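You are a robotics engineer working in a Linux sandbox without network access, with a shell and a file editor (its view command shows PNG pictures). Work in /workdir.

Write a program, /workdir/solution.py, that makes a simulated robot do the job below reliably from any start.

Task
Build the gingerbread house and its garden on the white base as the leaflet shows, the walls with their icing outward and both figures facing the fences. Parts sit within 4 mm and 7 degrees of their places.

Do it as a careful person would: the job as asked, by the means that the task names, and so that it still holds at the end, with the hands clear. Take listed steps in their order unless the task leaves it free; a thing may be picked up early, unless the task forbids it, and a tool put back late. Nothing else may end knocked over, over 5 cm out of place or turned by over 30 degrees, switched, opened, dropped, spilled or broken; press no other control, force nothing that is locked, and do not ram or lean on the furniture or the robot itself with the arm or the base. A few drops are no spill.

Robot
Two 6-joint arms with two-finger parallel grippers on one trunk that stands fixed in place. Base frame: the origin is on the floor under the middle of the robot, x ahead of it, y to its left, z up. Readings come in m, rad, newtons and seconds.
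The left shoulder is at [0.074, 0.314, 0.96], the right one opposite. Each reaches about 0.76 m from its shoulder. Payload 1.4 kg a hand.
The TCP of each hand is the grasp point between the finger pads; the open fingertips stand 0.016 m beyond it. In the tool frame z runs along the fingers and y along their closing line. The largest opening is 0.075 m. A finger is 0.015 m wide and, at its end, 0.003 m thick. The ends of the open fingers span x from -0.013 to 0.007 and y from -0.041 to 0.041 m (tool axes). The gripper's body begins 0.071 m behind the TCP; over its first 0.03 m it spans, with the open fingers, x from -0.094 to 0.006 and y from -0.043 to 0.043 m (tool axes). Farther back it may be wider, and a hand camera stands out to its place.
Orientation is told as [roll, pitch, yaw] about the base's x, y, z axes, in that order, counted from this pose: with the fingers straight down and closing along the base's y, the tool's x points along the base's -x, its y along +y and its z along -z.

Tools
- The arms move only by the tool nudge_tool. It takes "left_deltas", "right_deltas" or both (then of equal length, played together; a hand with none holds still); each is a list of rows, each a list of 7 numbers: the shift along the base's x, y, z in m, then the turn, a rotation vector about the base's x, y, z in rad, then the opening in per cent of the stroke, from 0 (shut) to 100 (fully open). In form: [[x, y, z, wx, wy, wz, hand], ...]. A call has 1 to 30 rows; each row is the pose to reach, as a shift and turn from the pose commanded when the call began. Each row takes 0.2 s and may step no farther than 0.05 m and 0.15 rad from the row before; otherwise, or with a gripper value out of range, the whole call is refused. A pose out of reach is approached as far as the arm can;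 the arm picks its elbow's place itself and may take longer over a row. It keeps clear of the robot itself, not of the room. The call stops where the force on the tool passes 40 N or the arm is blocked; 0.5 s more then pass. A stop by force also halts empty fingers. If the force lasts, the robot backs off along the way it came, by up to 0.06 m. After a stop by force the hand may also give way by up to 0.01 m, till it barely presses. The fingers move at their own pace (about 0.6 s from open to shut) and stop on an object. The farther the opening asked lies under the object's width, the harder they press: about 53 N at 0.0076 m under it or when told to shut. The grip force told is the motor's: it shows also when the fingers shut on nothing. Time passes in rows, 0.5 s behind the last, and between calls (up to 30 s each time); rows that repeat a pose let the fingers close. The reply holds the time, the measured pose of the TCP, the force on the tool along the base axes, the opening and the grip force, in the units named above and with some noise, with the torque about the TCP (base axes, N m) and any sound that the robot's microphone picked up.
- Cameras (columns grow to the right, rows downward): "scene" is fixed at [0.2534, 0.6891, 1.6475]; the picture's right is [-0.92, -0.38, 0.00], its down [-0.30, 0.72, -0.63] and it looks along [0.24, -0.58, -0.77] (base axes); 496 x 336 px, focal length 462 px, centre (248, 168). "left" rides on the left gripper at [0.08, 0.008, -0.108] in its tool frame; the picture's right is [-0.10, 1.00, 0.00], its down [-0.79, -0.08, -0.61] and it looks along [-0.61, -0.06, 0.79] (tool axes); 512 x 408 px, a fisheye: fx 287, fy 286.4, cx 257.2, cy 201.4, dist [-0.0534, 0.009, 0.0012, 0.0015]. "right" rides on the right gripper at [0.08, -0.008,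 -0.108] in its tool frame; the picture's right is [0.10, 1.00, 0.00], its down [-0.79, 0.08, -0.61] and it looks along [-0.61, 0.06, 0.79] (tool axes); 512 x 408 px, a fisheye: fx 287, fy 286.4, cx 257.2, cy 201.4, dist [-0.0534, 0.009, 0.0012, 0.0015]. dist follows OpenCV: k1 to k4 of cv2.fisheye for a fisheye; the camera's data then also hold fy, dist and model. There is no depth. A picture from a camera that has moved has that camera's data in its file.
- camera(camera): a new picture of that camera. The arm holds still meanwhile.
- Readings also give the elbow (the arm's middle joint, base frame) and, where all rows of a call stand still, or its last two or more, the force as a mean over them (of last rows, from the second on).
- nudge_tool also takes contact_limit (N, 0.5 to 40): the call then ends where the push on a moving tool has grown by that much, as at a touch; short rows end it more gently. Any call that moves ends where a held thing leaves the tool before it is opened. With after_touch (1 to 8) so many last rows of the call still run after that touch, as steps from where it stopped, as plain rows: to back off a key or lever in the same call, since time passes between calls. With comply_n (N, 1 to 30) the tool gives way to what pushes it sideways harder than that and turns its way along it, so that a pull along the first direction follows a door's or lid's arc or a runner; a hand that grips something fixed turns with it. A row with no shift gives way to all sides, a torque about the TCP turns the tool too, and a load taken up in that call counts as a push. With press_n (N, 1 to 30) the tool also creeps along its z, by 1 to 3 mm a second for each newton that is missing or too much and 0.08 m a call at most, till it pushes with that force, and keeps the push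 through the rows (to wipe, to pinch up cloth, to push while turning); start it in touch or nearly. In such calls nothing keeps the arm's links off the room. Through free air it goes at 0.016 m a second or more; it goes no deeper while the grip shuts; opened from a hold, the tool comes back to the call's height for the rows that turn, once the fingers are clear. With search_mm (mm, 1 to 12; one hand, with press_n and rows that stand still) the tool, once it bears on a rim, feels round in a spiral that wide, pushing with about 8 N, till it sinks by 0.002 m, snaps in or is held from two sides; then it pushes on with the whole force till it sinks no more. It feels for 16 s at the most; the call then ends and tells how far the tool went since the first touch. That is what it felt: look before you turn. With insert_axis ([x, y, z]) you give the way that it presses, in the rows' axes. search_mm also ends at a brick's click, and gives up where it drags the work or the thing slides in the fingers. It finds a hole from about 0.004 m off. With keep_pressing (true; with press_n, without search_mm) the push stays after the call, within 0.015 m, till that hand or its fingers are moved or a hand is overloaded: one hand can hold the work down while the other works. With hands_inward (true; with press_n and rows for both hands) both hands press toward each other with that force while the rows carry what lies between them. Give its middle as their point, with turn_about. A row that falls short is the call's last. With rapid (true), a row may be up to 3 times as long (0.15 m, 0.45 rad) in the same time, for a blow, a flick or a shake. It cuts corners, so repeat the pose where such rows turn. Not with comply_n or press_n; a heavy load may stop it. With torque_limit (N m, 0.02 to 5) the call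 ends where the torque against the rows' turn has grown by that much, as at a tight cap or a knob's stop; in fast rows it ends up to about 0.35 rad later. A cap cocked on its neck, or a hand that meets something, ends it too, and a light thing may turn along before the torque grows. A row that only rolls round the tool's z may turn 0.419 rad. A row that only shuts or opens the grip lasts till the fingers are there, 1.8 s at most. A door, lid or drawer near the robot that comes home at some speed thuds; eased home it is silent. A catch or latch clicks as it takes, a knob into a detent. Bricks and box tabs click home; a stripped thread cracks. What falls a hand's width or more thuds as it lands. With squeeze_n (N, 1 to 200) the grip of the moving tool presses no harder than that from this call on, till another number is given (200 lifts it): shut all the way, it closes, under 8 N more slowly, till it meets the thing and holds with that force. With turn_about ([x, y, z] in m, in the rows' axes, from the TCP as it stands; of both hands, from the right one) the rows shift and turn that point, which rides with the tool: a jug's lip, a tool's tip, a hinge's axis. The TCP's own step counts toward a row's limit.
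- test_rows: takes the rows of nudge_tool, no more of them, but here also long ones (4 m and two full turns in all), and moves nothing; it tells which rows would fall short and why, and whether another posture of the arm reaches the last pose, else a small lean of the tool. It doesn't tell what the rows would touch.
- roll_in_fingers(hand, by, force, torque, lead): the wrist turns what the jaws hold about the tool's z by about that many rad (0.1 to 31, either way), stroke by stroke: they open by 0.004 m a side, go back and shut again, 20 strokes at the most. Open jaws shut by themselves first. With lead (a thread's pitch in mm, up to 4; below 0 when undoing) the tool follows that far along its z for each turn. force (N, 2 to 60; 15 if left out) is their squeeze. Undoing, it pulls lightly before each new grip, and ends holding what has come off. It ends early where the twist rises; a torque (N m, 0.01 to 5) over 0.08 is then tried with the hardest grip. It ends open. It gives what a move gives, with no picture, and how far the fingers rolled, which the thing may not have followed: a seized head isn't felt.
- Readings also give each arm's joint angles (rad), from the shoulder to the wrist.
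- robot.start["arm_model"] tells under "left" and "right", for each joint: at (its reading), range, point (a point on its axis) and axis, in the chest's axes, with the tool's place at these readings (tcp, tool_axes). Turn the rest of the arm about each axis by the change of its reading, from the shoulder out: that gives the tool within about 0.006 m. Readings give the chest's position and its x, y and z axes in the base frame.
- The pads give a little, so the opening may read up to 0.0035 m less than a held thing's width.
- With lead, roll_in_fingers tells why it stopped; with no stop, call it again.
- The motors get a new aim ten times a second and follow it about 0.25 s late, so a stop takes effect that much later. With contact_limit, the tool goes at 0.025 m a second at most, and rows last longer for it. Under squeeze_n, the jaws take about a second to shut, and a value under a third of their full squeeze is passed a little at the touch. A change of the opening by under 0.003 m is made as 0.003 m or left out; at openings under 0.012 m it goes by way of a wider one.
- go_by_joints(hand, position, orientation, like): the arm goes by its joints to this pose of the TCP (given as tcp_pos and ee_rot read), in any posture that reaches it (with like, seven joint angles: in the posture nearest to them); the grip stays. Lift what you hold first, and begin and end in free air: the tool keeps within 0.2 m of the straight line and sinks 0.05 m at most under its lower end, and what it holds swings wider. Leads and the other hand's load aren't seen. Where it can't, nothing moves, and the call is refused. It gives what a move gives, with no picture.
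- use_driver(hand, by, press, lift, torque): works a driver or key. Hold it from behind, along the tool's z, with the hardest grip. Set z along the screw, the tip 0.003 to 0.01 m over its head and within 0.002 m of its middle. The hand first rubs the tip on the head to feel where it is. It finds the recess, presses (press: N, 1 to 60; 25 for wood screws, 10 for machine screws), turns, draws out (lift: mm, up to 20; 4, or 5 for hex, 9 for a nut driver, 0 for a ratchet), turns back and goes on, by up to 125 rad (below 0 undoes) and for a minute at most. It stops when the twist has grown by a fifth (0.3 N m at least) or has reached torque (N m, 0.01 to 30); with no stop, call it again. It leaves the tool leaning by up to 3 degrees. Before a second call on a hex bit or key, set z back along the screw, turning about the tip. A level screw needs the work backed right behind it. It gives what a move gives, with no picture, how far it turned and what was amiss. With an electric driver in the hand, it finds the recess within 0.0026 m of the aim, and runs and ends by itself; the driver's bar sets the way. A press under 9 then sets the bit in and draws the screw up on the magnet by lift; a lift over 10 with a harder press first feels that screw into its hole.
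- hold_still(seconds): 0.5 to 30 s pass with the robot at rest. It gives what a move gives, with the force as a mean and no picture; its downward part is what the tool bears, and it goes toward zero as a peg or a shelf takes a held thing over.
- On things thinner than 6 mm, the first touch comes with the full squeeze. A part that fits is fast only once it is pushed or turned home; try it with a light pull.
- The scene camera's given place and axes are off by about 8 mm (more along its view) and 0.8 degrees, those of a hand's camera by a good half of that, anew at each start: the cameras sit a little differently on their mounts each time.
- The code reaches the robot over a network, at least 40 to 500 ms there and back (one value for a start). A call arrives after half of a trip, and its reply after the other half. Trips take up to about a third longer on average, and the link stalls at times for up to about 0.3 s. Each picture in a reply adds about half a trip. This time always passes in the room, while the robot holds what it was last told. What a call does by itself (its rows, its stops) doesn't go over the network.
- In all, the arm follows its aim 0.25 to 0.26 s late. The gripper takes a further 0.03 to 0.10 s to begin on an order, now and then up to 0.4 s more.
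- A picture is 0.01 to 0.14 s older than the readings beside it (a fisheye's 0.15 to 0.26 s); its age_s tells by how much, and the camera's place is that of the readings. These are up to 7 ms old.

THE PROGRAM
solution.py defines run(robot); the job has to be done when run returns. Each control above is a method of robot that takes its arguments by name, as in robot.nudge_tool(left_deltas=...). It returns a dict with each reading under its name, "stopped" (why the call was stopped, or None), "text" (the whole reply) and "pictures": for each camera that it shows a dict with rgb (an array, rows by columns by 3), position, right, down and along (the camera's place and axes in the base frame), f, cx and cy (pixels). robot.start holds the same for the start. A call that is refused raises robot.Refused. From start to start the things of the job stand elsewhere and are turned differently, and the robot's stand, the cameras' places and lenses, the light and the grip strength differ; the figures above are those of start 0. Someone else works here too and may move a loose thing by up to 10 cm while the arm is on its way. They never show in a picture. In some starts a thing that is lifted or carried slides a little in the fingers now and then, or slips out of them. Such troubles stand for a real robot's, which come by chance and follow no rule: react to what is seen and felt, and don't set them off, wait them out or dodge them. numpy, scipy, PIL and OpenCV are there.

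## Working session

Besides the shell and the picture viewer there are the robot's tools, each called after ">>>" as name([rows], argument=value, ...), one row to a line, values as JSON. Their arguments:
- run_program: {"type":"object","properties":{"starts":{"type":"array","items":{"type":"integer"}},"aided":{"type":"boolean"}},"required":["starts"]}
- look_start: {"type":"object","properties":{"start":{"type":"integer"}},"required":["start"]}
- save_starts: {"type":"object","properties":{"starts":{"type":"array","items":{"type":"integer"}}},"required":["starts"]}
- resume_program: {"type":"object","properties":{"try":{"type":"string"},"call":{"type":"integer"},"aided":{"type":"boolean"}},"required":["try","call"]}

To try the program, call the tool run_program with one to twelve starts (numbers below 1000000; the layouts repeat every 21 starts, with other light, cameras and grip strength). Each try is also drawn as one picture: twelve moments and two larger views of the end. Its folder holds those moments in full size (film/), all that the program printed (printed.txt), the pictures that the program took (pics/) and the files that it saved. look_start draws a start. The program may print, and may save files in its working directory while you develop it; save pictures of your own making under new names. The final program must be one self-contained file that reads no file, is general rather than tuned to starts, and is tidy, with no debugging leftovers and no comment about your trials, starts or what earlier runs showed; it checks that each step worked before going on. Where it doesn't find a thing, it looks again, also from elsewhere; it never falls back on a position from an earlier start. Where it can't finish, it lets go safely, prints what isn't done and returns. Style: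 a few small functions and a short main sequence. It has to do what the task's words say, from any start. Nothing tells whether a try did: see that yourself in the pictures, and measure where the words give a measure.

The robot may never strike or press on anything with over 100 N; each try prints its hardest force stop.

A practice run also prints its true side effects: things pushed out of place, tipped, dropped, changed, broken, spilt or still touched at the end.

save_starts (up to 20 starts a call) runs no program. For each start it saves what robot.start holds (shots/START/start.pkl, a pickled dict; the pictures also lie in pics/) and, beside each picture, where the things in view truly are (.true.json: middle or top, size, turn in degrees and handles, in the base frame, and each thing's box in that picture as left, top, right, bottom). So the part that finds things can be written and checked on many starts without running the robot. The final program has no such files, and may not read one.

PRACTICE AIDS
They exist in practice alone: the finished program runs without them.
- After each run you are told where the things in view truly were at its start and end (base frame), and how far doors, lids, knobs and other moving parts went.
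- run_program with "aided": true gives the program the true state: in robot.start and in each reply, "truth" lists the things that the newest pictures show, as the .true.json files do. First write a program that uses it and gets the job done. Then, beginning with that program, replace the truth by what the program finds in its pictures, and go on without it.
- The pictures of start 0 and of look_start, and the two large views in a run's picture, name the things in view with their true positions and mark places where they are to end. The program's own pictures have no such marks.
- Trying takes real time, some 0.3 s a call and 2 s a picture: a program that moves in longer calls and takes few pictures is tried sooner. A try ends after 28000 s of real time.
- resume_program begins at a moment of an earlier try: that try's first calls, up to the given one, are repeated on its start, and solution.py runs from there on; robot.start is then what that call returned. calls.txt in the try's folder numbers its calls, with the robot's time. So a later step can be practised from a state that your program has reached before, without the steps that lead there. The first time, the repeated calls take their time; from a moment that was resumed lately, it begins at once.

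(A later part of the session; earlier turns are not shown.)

```bash
cd /workdir; cat src/p3_vision.py src/p4_arm.py
```

```text
# ---------------------------------------------------------------- pictures, and fitting shapes to them

FINE = 2
PIVOT = np.array([0.5, 0, 0.85])
TONE = np.array([[1 / 3, 1 / 3, 1 / 3], [.8, -.8, 0], [.4, .4, -.8]], np.float32)


class View:
    """A picture with its lens and its pose (x right, y down, z ahead)."""

    def __init__(self, picture):
        self.pose = pose(picture['position'], Rotation.from_matrix(np.c_[picture['right'], picture['down'], picture['along']]).as_rotvec())
        self.focal = np.array([picture['f'], picture.get('fy', picture['f'])])
        self.centre = np.array([picture['cx'], picture['cy']])
        self.dist = picture.get('dist')
        self.rgb = np.asarray(picture['rgb'], np.float32) / 180
        self.size = np.array(self.rgb.shape[1::-1])
        self.masks, self.grid = [], None

    def bent(self, angle):
        return np.tan(np.minimum(angle, 1.5)) if self.dist is None else angle * np.polyval([*self.dist[::-1], 1], angle ** 2)

    def pixels(self, points):
        """Where points, given in the camera's own frame, show in the picture."""
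        off = np.hypot(points[..., :1], points[..., 1:2]) + 1e-12
        return points[..., :2] / off * self.bent(np.arctan2(off, points[..., 2:])) * self.focal + self.centre

    def project(self, points):
        return self.pixels(apply(inv(self.pose), points))

    def sight(self, pixels):
        """Unit rays through pixels, in the camera's own frame."""
        flat = (np.asarray(pixels) - self.centre) / self.focal
        angles = np.linspace(0, 1.5, 3000)
        angle = np.interp(np.linalg.norm(flat, axis=-1, keepdims=True), self.bent(angles), angles)
        return np.concatenate([unit(flat) * np.sin(angle), np.cos(angle)], -1)

    def rays(self):
        if self.grid is None:
            self.grid = self.sight(np.dstack(np.meshgrid(*[(np.arange(n * FINE) + 0.5) / FINE - 0.5 for n in self.size]))).astype(np.float32)
        return self.grid


def render(view, bodies):
    """The colour, the distance and the number of the body (-1 for none) at each sub-pixel."""
    rays = view.rays()
    depth, shown = np.full(rays.shape[:2], 3, np.float32), np.zeros(rays.shape[:2], np.int32)
    colours, owners = [(0, 0, 0.3)], [-1]
    for number, body in enumerate(bodies):
        local = inv(view.pose) @ body.pose
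        points = apply(local, body.points)
        dots = np.clip((view.pixels(points) + 0.5) * FINE - 0.5, -9000, 9000)
        end = 0
        for face in body.faces:
            start, ends = end, end + np.cumsum([len(loop) for loop in face.loops])
            end = ends[-1]
            normal = (local[:3, :3] @ face.normal).astype(np.float32)
            offset = float(normal @ points[start])
            x0, y0 = np.maximum(dots[start:end].min(0), 0).astype(int)
            x1, y1 = np.minimum(dots[start:end].max(0) + 2, view.size * FINE).astype(int)
            if offset > -1e-5 or x1 <= x0 or y1 <= y0 or points[start:end, 2].max() < 0:
                continue
            mask = np.zeros((y1 - y0, x1 - x0), np.uint8)
            for a, b in zip([start, *ends], ends):
                cv2.fillPoly(mask, [np.round((dots[a:b] - (x0, y0)) * 16).astype(np.int32)], int(a == start), shift=4)
            distance = offset / np.minimum(rays[y0:y1, x0:x1] @ normal, -1e-6)
            distance = np.minimum(distance, np.linalg.norm(points[start:end], axis=1).max())
            nearer = (mask > 0) & (distance < depth[y0:y1, x0:x1])
            np.copyto(depth[y0:y1, x0:x1], distance, where=nearer)
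            np.copyto(shown[y0:y1, x0:x1], len(colours), where=nearer)
            colours.append(face.colour * (0.65 + 0.35 * body.pose[2, :3] @ face.normal))
            owners.append(number)
    return np.array(colours, np.float32)[shown], depth, np.array(owners, np.int16)[shown]


def showing(bodies, eye, target):
    """How many dots of the first body would show in a small picture taken from the eye toward the target."""
    along = unit(target - eye)
    right = unit(np.cross(along, X + 0.3 * Y))
    view = View(dict(position=eye, right=right, down=np.cross(along, right), along=along, f=70, cx=24, cy=24, rgb=np.zeros((48, 48, 3))))
    return (render(view, bodies)[2] == 0).sum()


def sample(image, pixels):
    pixels = pixels.astype(np.float32)
    return cv2.remap(image, pixels[..., 0], pixels[..., 1], cv2.INTER_LINEAR, borderMode=cv2.BORDER_REPLICATE)


def tones(rgb):
    """Colours as brightness and two hues, such that shade counts little."""
    total = rgb.sum(-1, keepdims=True) + 0.06
    return np.concatenate([0.14 * np.log(total), rgb @ TONE[1:].T / total], -1)


def balanced(seen, drawn, usable):
    """The picture with the brightness and the colour cast of the drawing."""
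    return seen / np.maximum(np.median(seen[usable] / drawn[usable], 0), 0.1) if usable.sum() > 300 else seen


class Edges:
    """Points on the edges that the bodies should show in a view, and how well the picture matches at each shift across them."""
    STEP, HALF, CELL = 0.5, 6, 4

    def __init__(self, view, bodies, masks, reach):
        colour, depth, owner = render(view, bodies + masks)
        drawn = cv2.GaussianBlur(cv2.resize(colour, tuple(view.size), interpolation=cv2.INTER_AREA) @ TONE.T, (0, 0), 0.8)
        hidden = cv2.dilate((owner[::FINE, ::FINE] >= len(bodies)).astype(np.uint8), np.ones((13, 13))) > 0
        seen = cv2.GaussianBlur(balanced(view.rgb, colour[::FINE, ::FINE], (owner[::FINE, ::FINE] >= 0) & ~hidden), (0, 0), 0.5)
        pixels, across = self.strongest(drawn, hidden)
        sides = np.clip(np.round((pixels[:, None] + across[:, None] * [[1.5], [-1.5]] + 0.5) * FINE - 0.5), 0, view.size * FINE - 1).astype(int)
        nearer, owners = depth[sides[..., 1], sides[..., 0]].argmin(1), owner[sides[..., 1], sides[..., 0]]
        x, y = sides[np.arange(len(sides)), nearer].T
        keep = (owner[y, x] >= 0) & (owner[y, x] < len(bodies))
        pixels, across, x, y, outer = pixels[keep], (across * (2 * nearer - 1)[:, None])[keep], x[keep], y[keep], owners.min(1)[keep] < 0
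        self.view, self.owner, self.pixels, self.across = view, owner[y, x], pixels, across
        self.points = apply(view.pose, view.rays()[y, x] * depth[y, x, None])
        moved = view.project(self.points + 1e-4 * np.eye(3)[:, None]) - view.project(self.points)
        self.slope = (moved * across).sum(-1).T / 1e-4
        if len(x):
            seen = self.profiles(seen, self.HALF + round(reach / self.STEP))
            self.score = self.match(self.profiles(drawn, self.HALF), seen @ TONE.T)
            self.score[outer] = self.match_outline(colour[y, x][outer], seen[outer])

    def strongest(self, drawn, hidden):
        """The strongest straight edge in each cell of the drawing, and the direction across it."""
        gx, gy = cv2.Sobel(drawn, -1, 1, 0), cv2.Sobel(drawn, -1, 0, 1)
        xx, xy, yy = (gx * gx).sum(-1), (gx * gy).sum(-1), (gy * gy).sum(-1)
        power = np.where((np.hypot(xx - yy, 2 * xy) > 0.85 * (xx + yy)) & ~hidden, xx + yy, 0)
        power = cv2.copyMakeBorder(power[4:-4, 4:-4], 4, 4, 4, 4, cv2.BORDER_CONSTANT)
        ridge = np.where(power >= 0.7 * cv2.dilate(xx + yy, np.ones((3, 3))), power, 0)
        rows, columns = np.array(ridge.shape) // self.CELL
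        cells = ridge[:rows * self.CELL, :columns * self.CELL].reshape(rows, self.CELL, columns, self.CELL).swapaxes(1, 2).reshape(rows, columns, -1)
        row, column = np.nonzero(cells.max(-1) > 0.12)
        down, right = np.divmod(cells.argmax(-1)[row, column], self.CELL)
        x, y = column * self.CELL + right, row * self.CELL + down
        angle = 0.5 * np.arctan2(2 * xy[y, x], (xx - yy)[y, x])
        return np.c_[x, y], np.c_[np.cos(angle), np.sin(angle)]

    def profiles(self, image, half):
        """Colours along lines across the edges, from their nearer side outward."""
        return sample(image, self.pixels[:, None] + self.across[:, None] * (np.arange(-half, half + 1) * self.STEP)[:, None])

    def slopes(self, profiles):
        return np.lib.stride_tricks.sliding_window_view(np.diff(profiles, axis=1), 2 * self.HALF, 1)

    def match(self, drawn, seen):
        wanted, found = self.slopes(drawn)[:, 0], self.slopes(seen)
        power = (wanted ** 2).sum((1, 2))[:, None]
        return np.einsum('nck,ntck->nt', wanted, found) / np.sqrt(power * (np.einsum('ntck,ntck->nt', found, found) + 0.1 * power))

    def match_outline(self, colours, seen):
        """Before an unknown background any step will do that leads away from the body's hue."""
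        step, found = unit(np.exp(-0.5 * ((np.arange(2 * self.HALF) - self.HALF + 0.5) / 2) ** 2)), self.slopes(seen @ TONE.T)
        sharp = np.linalg.norm(found @ step, axis=-1) / np.sqrt(np.einsum('ntck,ntck->nt', found, found) + 6e-4)
        off = np.linalg.norm((tones(seen) - tones(colours)[:, None])[..., 1:], axis=-1)
        inner, outer = off[:, 2:2 - 2 * self.HALF], off[:, 2 * self.HALF - 2:-2]
        return sharp * np.clip((outer - inner) / 0.06, 0, 1) * np.clip(1.8 - inner / 0.14, 0, 1)


def twist(motion):
    """The rigid motion (shift, turn) about the pivot."""
    return pose(PIVOT + motion[..., :3], motion[..., 3:]) @ pose(-PIVOT)


def motion_of(t):
    return np.concatenate([at(t, PIVOT) - PIVOT, rotvec(t)], -1)


def loose(things, frame, shifts, turns):
    """A freedom: the things may move together by about so many mm along and degrees about the frame's axes."""
    sizes = np.r_[np.broadcast_to(shifts, 3) * MM, np.broadcast_to(turns, 3) * DEG]
    steps = np.diag(sizes)[sizes > 0] * 1e-3
    return dict.fromkeys(things, motion_of(frame @ pose(steps[:, :3], steps[:, 3:]) @ inv(frame)).T * 1e3)


def search(rates, score, now, spread):
    """Roughly the unknowns that bring most edges onto a match, by sampling ever more narrowly."""
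    luck, middle = np.random.default_rng(0), score.shape[1] // 2
    some = luck.permutation(len(score))[:500]
    rates, reward = rates[some] / Edges.STEP, np.maximum(score[some], 0) ** 3
    mean, cover = now, np.eye(len(now)) * spread ** 2
    for blur in middle * np.geomspace(0.12, 1.2 / middle, 12):
        soft = np.pad(gaussian_filter1d(reward, blur, 1), ((0, 0), (1, 1)), constant_values=reward.mean())
        trials = np.vstack([mean, luck.multivariate_normal(mean, cover, 600, method='cholesky')])
        shifts = np.clip((trials - now) @ rates.T + middle + 1.5, 0, soft.shape[1] - 1).astype(int)
        merit = soft[np.arange(len(some)), shifts].sum(1) - 0.1 * (trials ** 2).sum(1)
        best = trials[np.argsort(-merit)[:40]]
        cover = 0.25 * cover + 0.75 * (best - mean).T @ (best - mean) / len(best)
        mean = best[:15].mean(0)
    return mean


def settle(rates, score, now, guess):
    """Least squares on the nearest matches; gives the unknowns, their covariance and which edges agree."""
    shifts, rows = (np.arange(score.shape[1]) - score.shape[1] // 2) * Edges.STEP, np.arange(len(score))
    for width in (3, 2, 1.5, 1, 1, 0.8):
        expected = rates @ (guess - now)
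        k = np.clip((score - 0.15 * ((shifts - expected[:, None]) / width) ** 2).argmax(1), 1, len(shifts) - 2)
        for _ in range(2):
            k = np.clip(k + np.argmax([score[rows, k + d] for d in (-1, 0, 1)], 0) - 1, 1, len(shifts) - 2)
        before, peak, after = (score[rows, k + d] for d in (-1, 0, 1))
        found = shifts[k] + Edges.STEP * np.clip((after - before) / np.maximum(4 * peak - 2 * before - 2 * after, 1e-6), -1, 1)
        weight = np.clip((peak - 0.4) / 0.4, 0, 1) / (1 + ((found - expected) / width) ** 2) ** 2 / 1.5 ** 2
        cover = np.linalg.inv(np.eye(len(now)) + rates.T * weight @ rates)
        guess = cover @ (rates.T * weight @ (found + rates @ now))
    return guess, cover, (peak > 0.55) & (abs(found - rates @ (guess - now)) < 1.3)


def fit(views, bodies, masks, freedoms, reaches=(14, 4)):
    """Moves views and bodies till the drawing matches the pictures; masks only hide things.

    A freedom maps things to their motions, one column for each unknown of unit spread.
    Gives each freedom's unknowns with their covariance, and for each body how many edge points agree, of how many.
    """
    ends = np.cumsum([0] + [next(iter(freedom.values())).shape[1] for freedom in freedoms])
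    basis = collections.defaultdict(lambda: np.zeros((6, ends[-1])))
    for freedom, a, b in zip(freedoms, ends, ends[1:]):
        for thing, motions in freedom.items():
            basis[thing][:, a:b] = motions
    now = np.zeros(ends[-1])
    for reach in reaches:
        edges = [e for e in (Edges(view, bodies, masks + view.masks, reach) for view in views) if len(e.owner)]
        if not edges:
            raise Trouble('nothing of the kit is in view')
        rates = np.vstack([np.einsum('ni,nik->nk', np.c_[e.slope, np.cross(e.points - PIVOT, e.slope)],
                                     np.array([basis[body] for body in bodies])[e.owner] - basis[e.view]) for e in edges])
        score, owner = np.vstack([e.score for e in edges]), np.concatenate([e.owner for e in edges])
        guess = search(rates, score, now, reach / reaches[0]) if reach > 5 else now
        guess, cover, agree = settle(rates, score, now, guess)
        for thing, motions in basis.items():
            thing.pose = twist(motions @ (guess - now)) @ thing.pose
        now = guess
    return ([(now[a:b], cover[a:b, a:b]) for a, b in zip(ends, ends[1:])],
            {body: np.array([agree[owner == i].sum(), (owner == i).sum()]) for i, body in enumerate(bodies)})


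# ---------------------------------------------------------------- finding things by their colours

class Chart:
    """A view's colours, and how badly the known things explain each of its pixels; with none known, all is taken for table."""

    def __init__(self, view, known):
        drawn, _, owner = (layer[::FINE, ::FINE] for layer in render(view, known + view.masks))
        hidden = cv2.dilate((owner >= len(known)).astype(np.uint8), np.ones((13, 13)))
        hidden[np.linalg.norm(np.dstack(np.meshgrid(*map(np.arange, view.size))) - view.centre, axis=-1) > 290] = 1
        hidden[[0, -1]] = hidden[:, [0, -1]] = 1
        self.view, self.clear = view, hidden == 0
        self.tones = tones(cv2.GaussianBlur(balanced(view.rgb, drawn, (owner >= 0) & self.clear), (0, 0), 1.5))
        self.unexplained = np.where(owner < 0, 0.3, self.misfit(cv2.GaussianBlur(drawn, (0, 0), 1.5))) if known else self.misfit(np.array(WOOD))

    def misfit(self, colour):
        return np.minimum(np.linalg.norm(self.tones - tones(colour), axis=-1) / 0.2, 1)

    def gain(self, colour, points):
        """How much better the colour would explain the picture at these points."""
        return sample(((self.unexplained - self.misfit(colour)) * self.clear).astype(np.float32), self.view.project(points))


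def floor_plan(middle, reach, cell):
    """A level grid round a place; its rows run toward -y."""
    steps = np.arange(-round(reach / cell), round(reach / cell) + 1) * cell
    return middle + np.dstack(np.broadcast_arrays(steps, -steps[:, None], 0))


def scan(charts, faces, rests, grid):
    """For each way to rest, the area in m^2 that a thing would newly explain at each point of the grid, judged by its upper faces.

    What it would explain just round itself counts against a point, as that tells of something larger.
    """
    cell, gains = grid[0, 1, 0] - grid[0, 0, 0], {}
    cells = int(np.linalg.norm(outline_points(faces), axis=1).max() / cell) + 5
    above = View(dict(position=2 * Z, right=X, down=-Y, along=-Z, f=2 / cell, cx=cells, cy=cells, rgb=np.zeros((2 * cells + 1,) * 2 + (3,))))
    palette = np.unique([face.colour for face in faces], axis=0)
    for rest in rests:
        drawn, depth, owner = render(above, [Body('', faces, rest)])
        heights, kinds = 2 - depth * above.rays()[..., 2], np.linalg.norm(drawn[..., None, :] - palette, axis=-1).argmin(-1)
        layers = []
        for kind in np.unique(kinds[owner >= 0]):
            shape = (owner >= 0) & (kinds == kind)
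            key = kind, round(np.median(heights[shape]) / MM)
            if key not in gains:
                gains[key] = sum(chart.gain(palette[kind], grid + Z * key[1] * MM) for chart in charts)
            layers.append((gains[key], shape))
        ring = cv2.dilate((owner >= 0).astype(np.uint8), np.ones((2 * round(7 * MM * FINE / cell) + 1,) * 2)) & (owner < 0)
        layers.append((-0.6 * np.maximum(max(layers, key=lambda layer: layer[1].sum())[0], 0), ring))
        yield cell ** 2 * sum(cv2.filter2D(gain, -1, cv2.resize(shape.astype(np.float32), tuple(above.size), interpolation=cv2.INTER_AREA),
                                           borderType=cv2.BORDER_CONSTANT) for gain, shape in layers)


def peaks(areas, grid, count):
    """The highest local peaks of a scan, each with its point of the grid."""
    rows, columns = np.nonzero(areas == cv2.dilate(areas, np.ones((15, 15))))
    return leaders(zip(areas[rows, columns], grid[rows, columns]), count)


def leaders(scored, count=1):
    """Of (score, ...) tuples, those that score highest."""
    return sorted(scored, key=lambda item: -item[0])[:count]


# ---------------------------------------------------------------- an arm: its calibration, its hand and its motion

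STROKE = 75 * MM
FINGER_SKINS, HAND_SKIN = [skin(faces) for faces in FINGERS], skin(PALM + CAMERA, 11 * MM)


class Arm:
    """Poses are true ones in the base frame; joint angles are as the motors read them."""
    DOUBT = np.array([16, 16, 8, 15, 15, 25] + [10, 15, 20, 40, 20, 20] + [5, 5] + [4, 4, 5, 7, 7, 7]) * 1e-3
    FRICTION, DROOP = np.array([[5, 15, 10, 9, 9.5, 8], [0, -3.5, -6, 0, 0, 0]]) * 1e-3

    def __init__(self, robot, name):
        self.robot, self.name, self.side = robot, name, 1 if name == 'left' else -1
        self.errors, self.doubt, self.slop = np.zeros(len(self.DOUBT)), np.diag(self.DOUBT), pose()
        self.read(robot.start)
        self.sent, self.aim, self.grip = forward(self.q, self.side), self.q, self.opening
        self.mount = inv(self.sent) @ View(robot.start['pictures'][name]).pose
        self.friction, self.droop = self.FRICTION, self.DROOP
        self.part, self.hold = None, None

    def read(self, reply):
        turn = Rotation.from_euler('xyz', reply[self.name + '_ee_rot']).as_rotvec()
        self.q = inverse(pose(reply[self.name + '_tcp_pos'], turn) @ FINGERS_DOWN, self.side)[0]
        self.opening, self.squeeze, self.reply = reply[self.name + '_opening'], reply[self.name + '_grip_force'], reply

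    # The errors are: the arm's footing (6), joint offsets (6), sag of shoulder and wrist (2), the camera's seat (6).
    # The slop is what they left unexplained at the last look.

    @staticmethod
    def offsets(q, errors):
        sag = errors[..., 12:14] * np.sin(np.stack([q[..., 1], q[..., 1:4].sum(-1)], -1))
        return errors[..., 6:12] + sag @ np.eye(6)[[1, 3]]

    def tool_at(self, q, errors=None):
        errors = self.errors if errors is None else errors
        return self.slop @ twist(errors[..., :6]) @ forward(q + self.offsets(q, errors), self.side)

    def camera_at(self, q, errors=None):
        errors = self.errors if errors is None else errors
        return self.tool_at(q, errors) @ self.mount @ pose(errors[..., 14:17], errors[..., 17:])

    @property
    def tool(self):
        return self.tool_at(self.q)

    def joints(self, tools):
        """Joint angles for tool pose(s), and the leeway in m (a radian of joint travel counts as 0.15 m)."""
        q, spare = inverse(inv(self.slop @ twist(self.errors[:6])) @ tools, self.side)
        q = q - self.offsets(q, self.errors)
        travel = np.minimum(np.delete(q - JOINT_MIN, 2, -1).min(-1), (JOINT_MAX - q).min(-1))
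        return q, np.minimum(spare - 4 * MM, 0.15 * (travel - 0.03))

    def hand(self):
        return [Body('hand', PALM, self.tool)] + [Body('hand', faces, self.tool @ pose(Y * side * self.opening / 2))
                                                  for faces, side in zip(FINGERS, (1, -1))]

    def limb(self):
        """Cubes that stand for the forearm, the wrist and the camera."""
        return [Body('arm', CAMERA, self.tool)] + [Body('arm', CUBE, pose(centre)) for centre in self.spheres(self.q)]

    def load(self):
        return apply(self.hold, skin(self.part.faces)) if self.part else ()

    def view(self):
        view = View(self.robot.camera(camera=self.name)['pictures'][self.name])
        self.q, self.slop = inverse(view.pose @ inv(self.mount), self.side)[0], pose()
        view.pose, view.masks = self.camera_at(self.q), self.hand()
        return view

    def freedom(self, view, riders):
        """How the doubt about the errors would move the view and what rides with the hand."""
        tried = self.errors + self.doubt.T * 1e-3
        moves = [motion_of(place(self.q, tried) @ inv(place(self.q))).T * 1e3 for place in (self.camera_at, self.tool_at)]
        return {view: moves[0], **dict.fromkeys(riders, moves[1])}

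    def learn(self, view, unknowns, cover):
        self.errors = self.errors + self.doubt @ unknowns
        self.slop = view.pose @ inv(self.camera_at(self.q))
        self.doubt = np.linalg.cholesky(self.doubt @ cover @ self.doubt.T + np.diag(self.DOUBT * 0.004) ** 2)

    def spheres(self, q):
        """Centres of 4 cm spheres that cover the forearm and the wrist."""
        _, elbow, first, wrist = links(q + self.offsets(q, self.errors), self.side)
        motor = unit(np.cross(np.cross(Z, wrist - shoulder(self.side)), first - wrist))
        centres = [elbow + (first - elbow) * share for share in (0.2, 0.4, 0.6, 0.8, 1)] + [(first + wrist) / 2, wrist, wrist + 0.06 * motor]
        return apply(twist(self.errors[:6]), np.stack(centres, -2))

    def between(self, a, b, pace):
        distance, angle = gap(forward(a, self.side), forward(b, self.side))
        count = int(max(distance / 0.04, angle / 0.13, abs(b - a).max() / 0.15) / pace) + 1
        return list(np.linspace(a, b, count + 1)[1:])

    def send(self, aims, opening=None, **options):
        """Gives the motors these aims in turn. A light grip is at times told as lost, so the squeeze decides about that."""
        aims = np.clip(aims, JOINT_MIN - [0, 0, 0.15, 0, 0, 0], JOINT_MAX)
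        aims = np.array([step for a, b in zip([self.aim, *aims], aims) for step in self.between(a, b, 1)])
        self.grip = self.grip if opening is None else np.clip(opening, 0, STROKE)
        tools = forward(aims[:30], self.side)
        rows = np.c_[tools[:, :3, 3] - self.sent[:3, 3], rotvec(tools @ inv(self.sent)), np.full(len(tools), min(100, 100 * self.grip / STROKE))]
        reply = self.robot.nudge_tool(**{self.name + '_deltas': rows.tolist()}, **options)
        self.read(reply)
        self.sent, self.aim, rest = tools[-1], aims[:30][-1], aims[30:]
        if reply['stopped'] or 'out of reach' in reply['text']:
            self.sent, self.aim = forward(self.q, self.side), self.q
        if reply['stopped']:
            row = re.search(r'row (\d+).*left the tool', reply['stopped'] or '')
            if not row:
                raise Trouble(f'the {self.name} arm was stopped: {reply["stopped"]}')
            rest = aims[int(row[1]) - 1:]
        if self.part and self.squeeze < 1.2:
            raise Lost(self.part)
        if len(rest):
            self.send(rest, **options)

    def follow(self, path, pace=0.7, **options):
        """Goes through joint angles, aiming ahead of each joint by its friction; at rest that lead is taken back."""
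        lead, aims = np.clip(self.aim - self.droop - self.q, -self.friction, self.friction), []
        for a, b, speed in zip([self.q, *path], path, np.broadcast_to(pace, len(path))):
            lead = np.where(abs(b - a) > 0.002, np.sign(b - a) * self.friction, lead)
            aims += [step + self.droop + lead for step in self.between(a, b, speed)]
        self.send(aims + [aims[-1], aims[-1], path[-1] + self.droop], **options)

    def glide(self, tools, pace, **options):
        """Goes through tool poses along straight lines."""
        path = []
        for a, b in zip([self.tool, *tools], tools):
            distance, angle = gap(a, b)
            path += list(self.joints(blend(a, b, np.linspace(0, 1, int(max(distance, 0.15 * angle) / (10 * MM)) + 2)[1:]))[0])
        self.follow(path, pace, **options)

    def approach(self, start, end):
        """Comes slowly to the end pose with all joints under way, and learns their friction and droop from what they miss by."""
        first, last = self.joints(np.array([start, end]))[0]
        way = np.where(last - first > -0.004, 1, -1)
        first = last - way * np.maximum(abs(last - first), 0.02)
        self.follow([first, last + 0.4 * (first - last), last], (0.5, 0.15, 0.07))
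        miss = np.clip(last - self.q, -0.008, 0.008)
        self.friction = np.clip(self.friction + 0.3 * miss * way, 0.4 * self.FRICTION, 1.8 * self.FRICTION)
        self.droop = np.clip(self.droop + 0.55 * miss, self.DROOP - 0.012, self.DROOP + 0.012)

    def jaws(self, opening):
        self.send([self.aim], opening)

    def pinch(self, width):
        """Closes lightly on a part and tells whether the jaws hold it.

        Counted from shut, the jaws stop at whole millimetres, under 12 mm at even ones. Asked for a little more than such a stop,
        they go there gently; asked for a little less, they snap at the part and crush it.
        """
        before, t0 = self.opening, self.reply['clock']
        self.jaws(2 * MM * np.floor((width - 0.5 * MM) / (2 * MM)) + (0.5 if width < 13 * MM else 0.3) * MM)
        note('pinch %.1f > %.1f mm %.1f N %.1f s' % (before / MM, self.opening / MM, self.squeeze, self.reply['clock'] - t0))
        return self.squeeze > 2

    def let_go(self, opening):
        self.part = None
        self.send([self.q + self.droop], opening)
```

```bash
cd /workdir; cat src/p5_room.py src/p6a_scene.py src/p6b_find.py
```

```text
# ---------------------------------------------------------------- free room

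SHELF = block(box(0, 0, 350, 900), 600, 885, GREY) + block(box(-50, 0, 300, 160), 885, 1500, GREY)
SURROUNDS = block(box(200, 0, 900, 900), -40, -12, WOOD) + loft(level(box(350, 50, 306, 500), -12), level(box(400, 50, 206, 500), 330), WHITE)
LOWER_HALF = unit(np.array([p for p in itertools.product((-1, 0, 1), (-1, 0, 1), (-1, 0)) if any(p)], float)) * 0.042


class Room:
    """How high the things stand, over a grid of the base frame; also spread sideways by some margins."""
    CELL, CORNER, SIZE = 2 * MM, np.array([-0.2, -0.8]), (650, 800)
    MARGINS = np.array([0, 2, 4, 6, 10, 16, 24]) * MM

    def __init__(self, bodies, shunned=None):
        heights = np.zeros(self.SIZE, np.float32)
        if shunned is not None:
            np.maximum.at(heights, self.cells(shunned), shunned[:, 2] + 25 * MM)
            heights = self.spread(heights, 25 * MM)
        for body, face in ((body, face) for body in bodies for face in body.faces):
            normal = body.pose[:3, :3] @ face.normal
            if normal[2] > 0.05:
                loop = apply(body.pose, face.loops[0])
                mask = np.zeros(self.SIZE, np.uint8)
                cv2.fillPoly(mask, [np.round((apply(body.pose, edge)[:, 1::-1] - self.CORNER[::-1]) / self.CELL * 16).astype(np.int32)
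                                    for edge in face.loops], 1, shift=4)
                i, j = np.nonzero(mask)
                z = (normal @ loop[0] - (np.c_[i, j] * self.CELL + self.CORNER) @ normal[:2]) / normal[2]
                heights[i, j] = np.maximum(heights[i, j], np.minimum(z, loop[:, 2].max()))
        self.layers = np.stack([self.spread(heights, margin) for margin in self.MARGINS], -1)

    def spread(self, heights, margin):
        return cv2.dilate(heights, cv2.getStructuringElement(cv2.MORPH_ELLIPSE, (2 * round(margin / self.CELL) + 1,) * 2))

    def cells(self, points):
        return tuple(np.moveaxis(np.clip((points[..., :2] - self.CORNER) / self.CELL + 0.5, 0, np.subtract(self.SIZE, 1)).astype(np.int32), -1, 0))

    def height(self, points, margin=0):
        return self.layers[..., np.searchsorted(self.MARGINS, margin)][self.cells(points)]

    def clearance(self, points):
        """The least distance from each set of points to the things, up to the largest margin; negative inside them."""
        above = (points[..., 2:].astype(np.float32) - self.layers[self.cells(points)]).min(-2)
        return np.where(above[..., 0] < 0, above[..., 0], np.minimum(above, self.MARGINS).max(-1))


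def arm_points(arm, q, opening, load=()):
    """Points on the hand, the wrist and the load (given in the tool's frame) at joint angles q."""
    tool = arm.tool_at(q)
    apart = tool[..., None, :3, 1] * np.asarray(opening)[..., None, None] / 2
    wrist = (arm.spheres(q)[..., None, :] + LOWER_HALF).reshape(*q.shape[:-1], -1, 3)
    return np.concatenate([apply(tool, np.vstack([HAND_SKIN, np.reshape(load, (-1, 3))])), wrist,
                           apply(tool, FINGER_SKINS[0]) + apart, apply(tool, FINGER_SKINS[1]) - apart], -2)


def raised(arm, q, height):
    """Joint angles that hold the tool higher and a little nearer, turned about as before."""
    tool = arm.tool_at(q)
    inward = unit((shoulder(arm.side) - tool[:3, 3]) * (1, 1, 0))
    return np.clip(arm.joints(pose(height * (Z + 0.3 * inward)) @ tool)[0], JOINT_MIN + 0.04, JOINT_MAX - 0.04) if height else q


def route(arm, room, goal, load=()):
    """The lowest way by the joints to the goal that keeps clear of the things; nearer to them only at its ends."""
    ends = room.clearance(arm_points(arm, np.array([arm.q, goal]), arm.opening, load))
    best, heights = (-np.inf, None), (0, 0.03, 0.07, 0.12)
    for first, last, middle in sorted(itertools.product(heights, heights, (0, 0.06, 0.14)), key=sum):
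        a, b = raised(arm, arm.q, first), raised(arm, goal, last)
        path = [a, raised(arm, (a + b) / 2, middle), b, goal]
        steps = np.array([q for p, r in zip([arm.q, *path], path) for q in arm.between(p, r, 0.35)])
        gone = np.cumsum(np.linalg.norm(np.diff(arm.tool_at(np.vstack([arm.q, steps]))[:, :3, 3], axis=0), axis=1))
        wanted = np.minimum(15 * MM, np.minimum(ends[0] + 0.15 * gone, ends[1] + 0.15 * (gone[-1] - gone)) - 2.5 * MM)
        spare = (room.clearance(arm_points(arm, steps, arm.opening, load)) - wanted).min()
        if spare >= 0:
            return path
        best = max(best, (spare, path), key=lambda item: item[0])
    if best[0] < -6 * MM:
        raise Trouble(f'the {arm.name} arm has no free way')
    return best[1]


# ---------------------------------------------------------------- what is known of the kit, and looking at it

BOARD_HEIGHT = 0.752
BACK, NOWHERE = pose(-Z * 45 * MM), pose(-Z)


class Seat:
    """A place for a part: a pose on a support, the depth and width of its slot, and the poses by which the part comes there."""

    def __init__(self, support, place, depth=0, width=0, way=(), catches=()):
        self.support, self.place, self.depth, self.width = support, place, depth * MM, width * MM
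        self.catches, self.up = [height * MM for height in (depth, *catches) if height], place[2, :3]
        self.way = list(way) or [self.above(self.depth + 28 * MM)]

    def above(self, height):
        return pose(self.up * height)

    @property
    def pose(self):
        return self.support.pose @ self.place


def spot(x, y, z=0, yaw=0):
    return pose(np.array([x, y, z]) * MM, Z * yaw * DEG)


class Scene:
    def __init__(self, robot):
        self.arms = [Arm(robot, 'left'), Arm(robot, 'right')]
        kit = pose((0.54, 0, BOARD_HEIGHT))
        self.board, self.base = Body('board', BOARD, kit), Body('base', BASE, kit)
        self.parts = [Body(kind, SHAPES[kind], kit @ spot(x, y)) for kind, x, y in RACKED]
        for part, (kind, x, y) in zip(self.parts, RACKED):
            part.seat = Seat(self.board, spot(x, y), 16 if kind == 'stick' else RACK_TOP, 10)
        self.parts += [Body(kind, SHAPES[kind], NOWHERE) for kind in ('roof', 'roof', 'chimney')]
        self.luck = np.random.default_rng(0)

    def on(self, support):
        return [support] + [part for part in self.parts if part.seat and part.seat.support is support]

    def other(self, arm):
        return self.arms[arm is self.arms[0]]

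    def table(self):
        return Body('table', TABLE, self.board.pose)

    def room(self, *but, shunned=None):
        things = [self.board, self.base, Body('', SURROUNDS, self.board.pose), Body('', SHELF, pose())] + [part for part in self.parts if part.seat]
        return Room([thing for thing in things if thing not in but], shunned)

    def travel(self, arm, goal, opening=None):
        """Takes an arm through free air to joint angles."""
        other = self.other(arm)
        room = self.room(shunned=arm_points(other, other.q, other.opening, other.load()))
        arm.follow(route(arm, room, goal, arm.load()), opening=opening)

    def ready(self, arm, tool, opening):
        """Brings the open hand to just before a grip. First the fingers shut once in free air, which sets their count."""
        self.park(self.other(arm))
        rises = np.array([raised(arm, arm.q, height) for height in (0, 0.03, 0.07, 0.12)])
        k = np.argmax(np.minimum(self.room().clearance(arm_points(arm, rises, 0)), 10 * MM))
        if k:
            self.travel(arm, rises[k])
        arm.jaws(0)
        arm.jaws(opening)
        self.travel(arm, arm.joints(tool @ BACK)[0])

    def park(self, arm):
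        goal = inverse(pose((0.24, 0.5 * arm.side, 0.99)) @ FINGERS_DOWN, arm.side)[0]
        if abs(goal - arm.q).max() > 0.1:
            self.travel(arm, goal)

    def look(self, *arms, reaches=(14, 4), slid=1):
        """Takes pictures and places them by the board and the base; the arms' calibrations learn from that."""
        views, freedoms = [arm.view() for arm in arms], []
        for arm, view in zip(arms, views):
            riders = view.masks + [arm.part] * bool(arm.part)
            if arm.part:
                arm.part.pose = arm.tool @ arm.hold
            freedoms += [arm.freedom(view, riders), loose([view] + riders, view.pose, 0.7, 0.15)]
        for arm, view in zip(arms, views):
            view.masks = view.masks + self.other(arm).hand() + self.other(arm).limb()
        freedoms.append(loose(self.on(self.base), self.base.pose, (slid, slid, 0), (0, 0, 0.3 * slid)))
        found, agree = fit(views, [self.board, self.base], self.parts, freedoms, reaches)
        for arm, view, (unknowns, cover) in zip(arms, views, found[::2]):
            arm.learn(view, unknowns, cover)
        note('look %s %s' % (agree[self.base], agree[self.board]))
        return views

    def refine(self, views, part, freedom, reaches=(10, 4)):
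        """Fits a part to placed views; gives the share of its edges that agree."""
        good, total = fit(views, [self.board, self.base] + self.parts + [self.table()], [], [freedom], reaches)[1][part]
        return good / (total + 10)

    def find_kit(self):
        """Finds the board in the pictures of both hands, and starts their calibration."""
        for x, y, pitch in ((0.3, 0.19, 0), (0.42, 0.19, -20), (0.3, 0.33, -10), (0.36, 0.16, 10)):
            views = []
            for arm in self.arms:
                arm.follow([inverse(pose((x, y * arm.side, 0.99), Y * pitch * DEG) @ FINGERS_DOWN, arm.side)[0]])
                arm.errors, arm.doubt = np.zeros(len(arm.DOUBT)), np.diag(arm.DOUBT)
                views.append(arm.view())
            grid, kit = floor_plan(np.array([0.54, 0, BOARD_HEIGHT]), 0.55, 5 * MM), self.on(self.board) + [self.base]
            rests = spin(Z, np.arange(-16, 17, 4) * DEG)
            scans = scan([Chart(view, []) for view in views], BOARD + BASE, rests, grid)
            place = leaders((area, pose(point) @ rest) for rest, areas in zip(rests, scans) for area, point in peaks(areas, grid, 1))[0][1]
            for body in kit:
                body.pose = place @ body.seat.place if body.seat else place
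            for arm, view, doubt in zip(self.arms, views, (1, 0)):
                freedoms = [arm.freedom(view, view.masks), loose([view] + view.masks, view.pose, 1.5, 0.3),
                            loose(kit, place, np.array([15, 15, 0]) * doubt + 0.01, np.array([0, 0, 2]) * doubt)]
                found, agree = fit([view], [self.board, self.base] + self.parts, [], freedoms, (44, 22, 10, 4))
                arm.learn(view, *found[0])
                view.agree = agree
            if all(view.agree[self.base][0] > 0.6 * view.agree[self.base][1] + 20 for view in views):
                return
        raise Trouble('the kit was not found')

    def vantages(self, arm, target, distances, room, dip=0.6):
        """Joint angles from which the arm's camera looks down at the target, well clear of the things."""
        tools = pose(turn=self.luck.uniform(-0.8, 0.8, (2500, 3)) * (1, 1, 0)) @ spin(Z, self.luck.uniform(-2.4, 2.4, 2500)) @ FINGERS_DOWN
        cameras = tools @ arm.mount
        rays = unit(cameras[:, :3, 2] - 0.3 * cameras[:, :3, 1])
        tools[:, :3, 3] = target - self.luck.uniform(*distances, (2500, 1)) * rays - cameras[:, :3, 3]
        q, leeway = arm.joints(tools)
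        q = q[(leeway > 8 * MM) & (rays[:, 2] < -dip) & (tools[:, 2, 3] > BOARD_HEIGHT + 0.09)][:300]
        return q[room.clearance(arm_points(arm, q, arm.opening)) > 20 * MM] if len(q) else q

    def inspect(self, place):
        """Pictures of a place from two sides, taken by the nearer arm."""
        arm, views = self.arms[int(place[1] < 0)], []
        self.park(self.other(arm))
        for far, dip in ((0.27, 0.65), (0.34, 0.45), (0.5, 0.3)):
            q = self.vantages(arm, place, (far - 0.09, far), self.room(), dip)
            if len(q) > 10:
                break
        else:
            return views
        sides = unit(arm.camera_at(q)[:, :3, 3] - place)
        first = np.argmax(sides[:, 2] - 0.1 * abs(q - arm.q).max(1))
        for k in first, np.argmax(np.linalg.norm(sides - sides[first], axis=1) - 0.15 * abs(q - q[first]).max(1)):
            self.travel(arm, q[k], 40 * MM)
            views += self.look(arm)
        return views

    def watch(self, arm, part, tools):
        """Sends the other arm to where it sees most of a part that the arm will bring through these tool poses; gives the arms that can look."""
        other, place = self.other(arm), tools[-1] @ arm.hold
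        room = self.room(shunned=np.vstack(arm_points(arm, arm.joints(np.array(tools + [tools[-1] @ BACK]))[0], 30 * MM, arm.load())))
        target, face = at(place, part.points.mean(0)), place[:3, 2 if part.name == 'roof' else 0]
        q = self.vantages(other, target, (0.22, 0.42), room, 0.35)
        if not len(q):
            return [arm]
        eyes = other.camera_at(q)[:, :3, 3]
        promise = (0.2 + abs(unit(eyes - target) @ face)) / np.linalg.norm(eyes - target, axis=1)
        things = [Body('', part.faces, place), Body('', PALM + FINGERS[0] + FINGERS[1], tools[-1])] + [p for p in self.parts if p.seat]
        self.travel(other, q[max(np.argsort(-promise)[:30], key=lambda k: showing(things, eyes[k], target) * promise[k] ** -0.5)])
        return [arm, other]

    def calibrate(self, arm):
        """Looks at the kit from the postures that teach most about the arm's errors."""
        for x, y in ((-40, 60), (-20, 130), (0, 20), (-60, 100)):
            q = self.vantages(arm, at(self.board.pose, np.array([x, y * arm.side, 20]) * MM), (0.24, 0.26), self.room())
            if len(q):
                tried = arm.errors + arm.doubt.T[:, None] * 1e-3
                moves = inv(arm.camera_at(q)) @ arm.camera_at(q, tried)
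                unsure = np.sqrt(((moves[..., :3, 3] * 3) ** 2).sum((0, 2)) + ((moves[..., :3, :3] - np.eye(3)) ** 2).sum((0, 2, 3)) / 2)
                self.travel(arm, q[np.argmax(unsure / (4 + abs(q - arm.q).max(1)))])
                self.look(arm, reaches=(30, 10, 4))


# ---------------------------------------------------------------- finding parts that lie loose

SWEEP = [(-20, -240), (-110, -40), (150, -150), (60, 40), (-80, 220), (90, 250), (-200, -200), (-200, 120), (180, 100), (0, 380)]
ON_ITS_SIDES = [spin(axis, turn * DEG) for axis in (X, Y) for turn in (90, -90)]
RESTS = {'roof': [pose()], 'chimney': [pose(), ON_ITS_SIDES[0], ON_ITS_SIDES[2], spin(X, np.pi)], 'stick': ON_ITS_SIDES[:1],
         **dict.fromkeys(OUTLINES, ON_ITS_SIDES[2:])}


def lying(part, place, rest, yaw):
    """The pose in which a part lies with its middle over a place."""
    points = apply(rest, part.points)
    return pose(place, Z * yaw * DEG) @ pose(-(points.min(0) + points.max(0) * (1, 1, 0)) / (2, 2, 1)) @ rest


def guesses(scene, views, part, place):
    """The poses round a place in which the part would explain the views best, each unlike the others."""
    known = [scene.table(), scene.board, scene.base] + [other for other in scene.parts if other.seat]
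    grid = floor_plan(place, 0.22, 2.5 * MM)
    grid[..., 2] = scene.room(*scene.parts).height(grid, 6 * MM)
    allowed = (abs(apply(inv(scene.board.pose), grid)[..., :2] - (-20 * MM, 30 * MM)) < (210 * MM, 370 * MM)).all(-1)
    rests = [lying(part, np.zeros(3), rest, yaw) for rest in RESTS[part.name] for yaw in range(0, 180 if part.name == 'roof' else 360, 15)]
    scans, found = scan([Chart(view, known) for view in views], part.faces, rests, grid), []
    for area, guess in leaders(((area, pose(point) @ rest) for rest, areas in zip(rests, scans) for area, point in peaks(areas * allowed, grid, 3)), 999):
        if area > 1e-4 and all(np.any(np.array(gap(guess, other)) > (25 * MM, 40 * DEG)) for other in found):
            found.append(guess)
    return found[:10]


def identify(scene, views, part, place):
    """Fits a part round a place in every likely way; gives the best share of agreeing edges and leaves it in that pose."""
    fits, tilt = [(0, NOWHERE)], 1 if part.name == 'chimney' else 5
    for part.pose in guesses(scene, views, part, place):
        fits.append((scene.refine(views, part, loose([part], pose(part.middle), (3, 3, tilt), (tilt, tilt, 6)), (14, 8, 4)), part.pose))
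        note('guess %.2f' % fits[-1][0], inv(scene.board.pose) @ part.pose, part)
        if fits[-1][0] > 0.8:
            break
    share, part.pose = leaders(fits)[0]
    return share


def find(scene, part, seats=()):
    """Looks for a part in the given slots, then where it was last, then all over the board and round it."""
    places = [part.middle] * int(part.pose[2, 3] > 0) + [at(scene.board.pose, (x * MM, y * MM, 0)) for x, y in SWEEP]
    part.seat = None
    for seat in (seat for seat in seats if seat.depth):
        part.pose = seat.pose
        share = scene.refine(scene.inspect(part.middle), part, sway(part, seat, 2), (14, 4))
        note('in slot %.2f' % share, inv(seat.pose) @ part.pose, part)
        if share > 0.45:
            part.seat = seat
            return
    for place in places:
        for closer in (False, True):
            part.pose, place = NOWHERE, np.r_[place[:2], BOARD_HEIGHT]
            views = scene.inspect(place)
            share = identify(scene, views, part, place) if views else 0
            if share > (0.45 if closer else 0.7) + 0.15 * (part.name in OUTLINES):
                part.seat = Seat(scene.board, inv(scene.board.pose) @ part.pose)
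                return
            if share < 0.28:
                break
            place = part.middle
    part.pose = NOWHERE
    raise Trouble(f'the {part.name} was not found')
```

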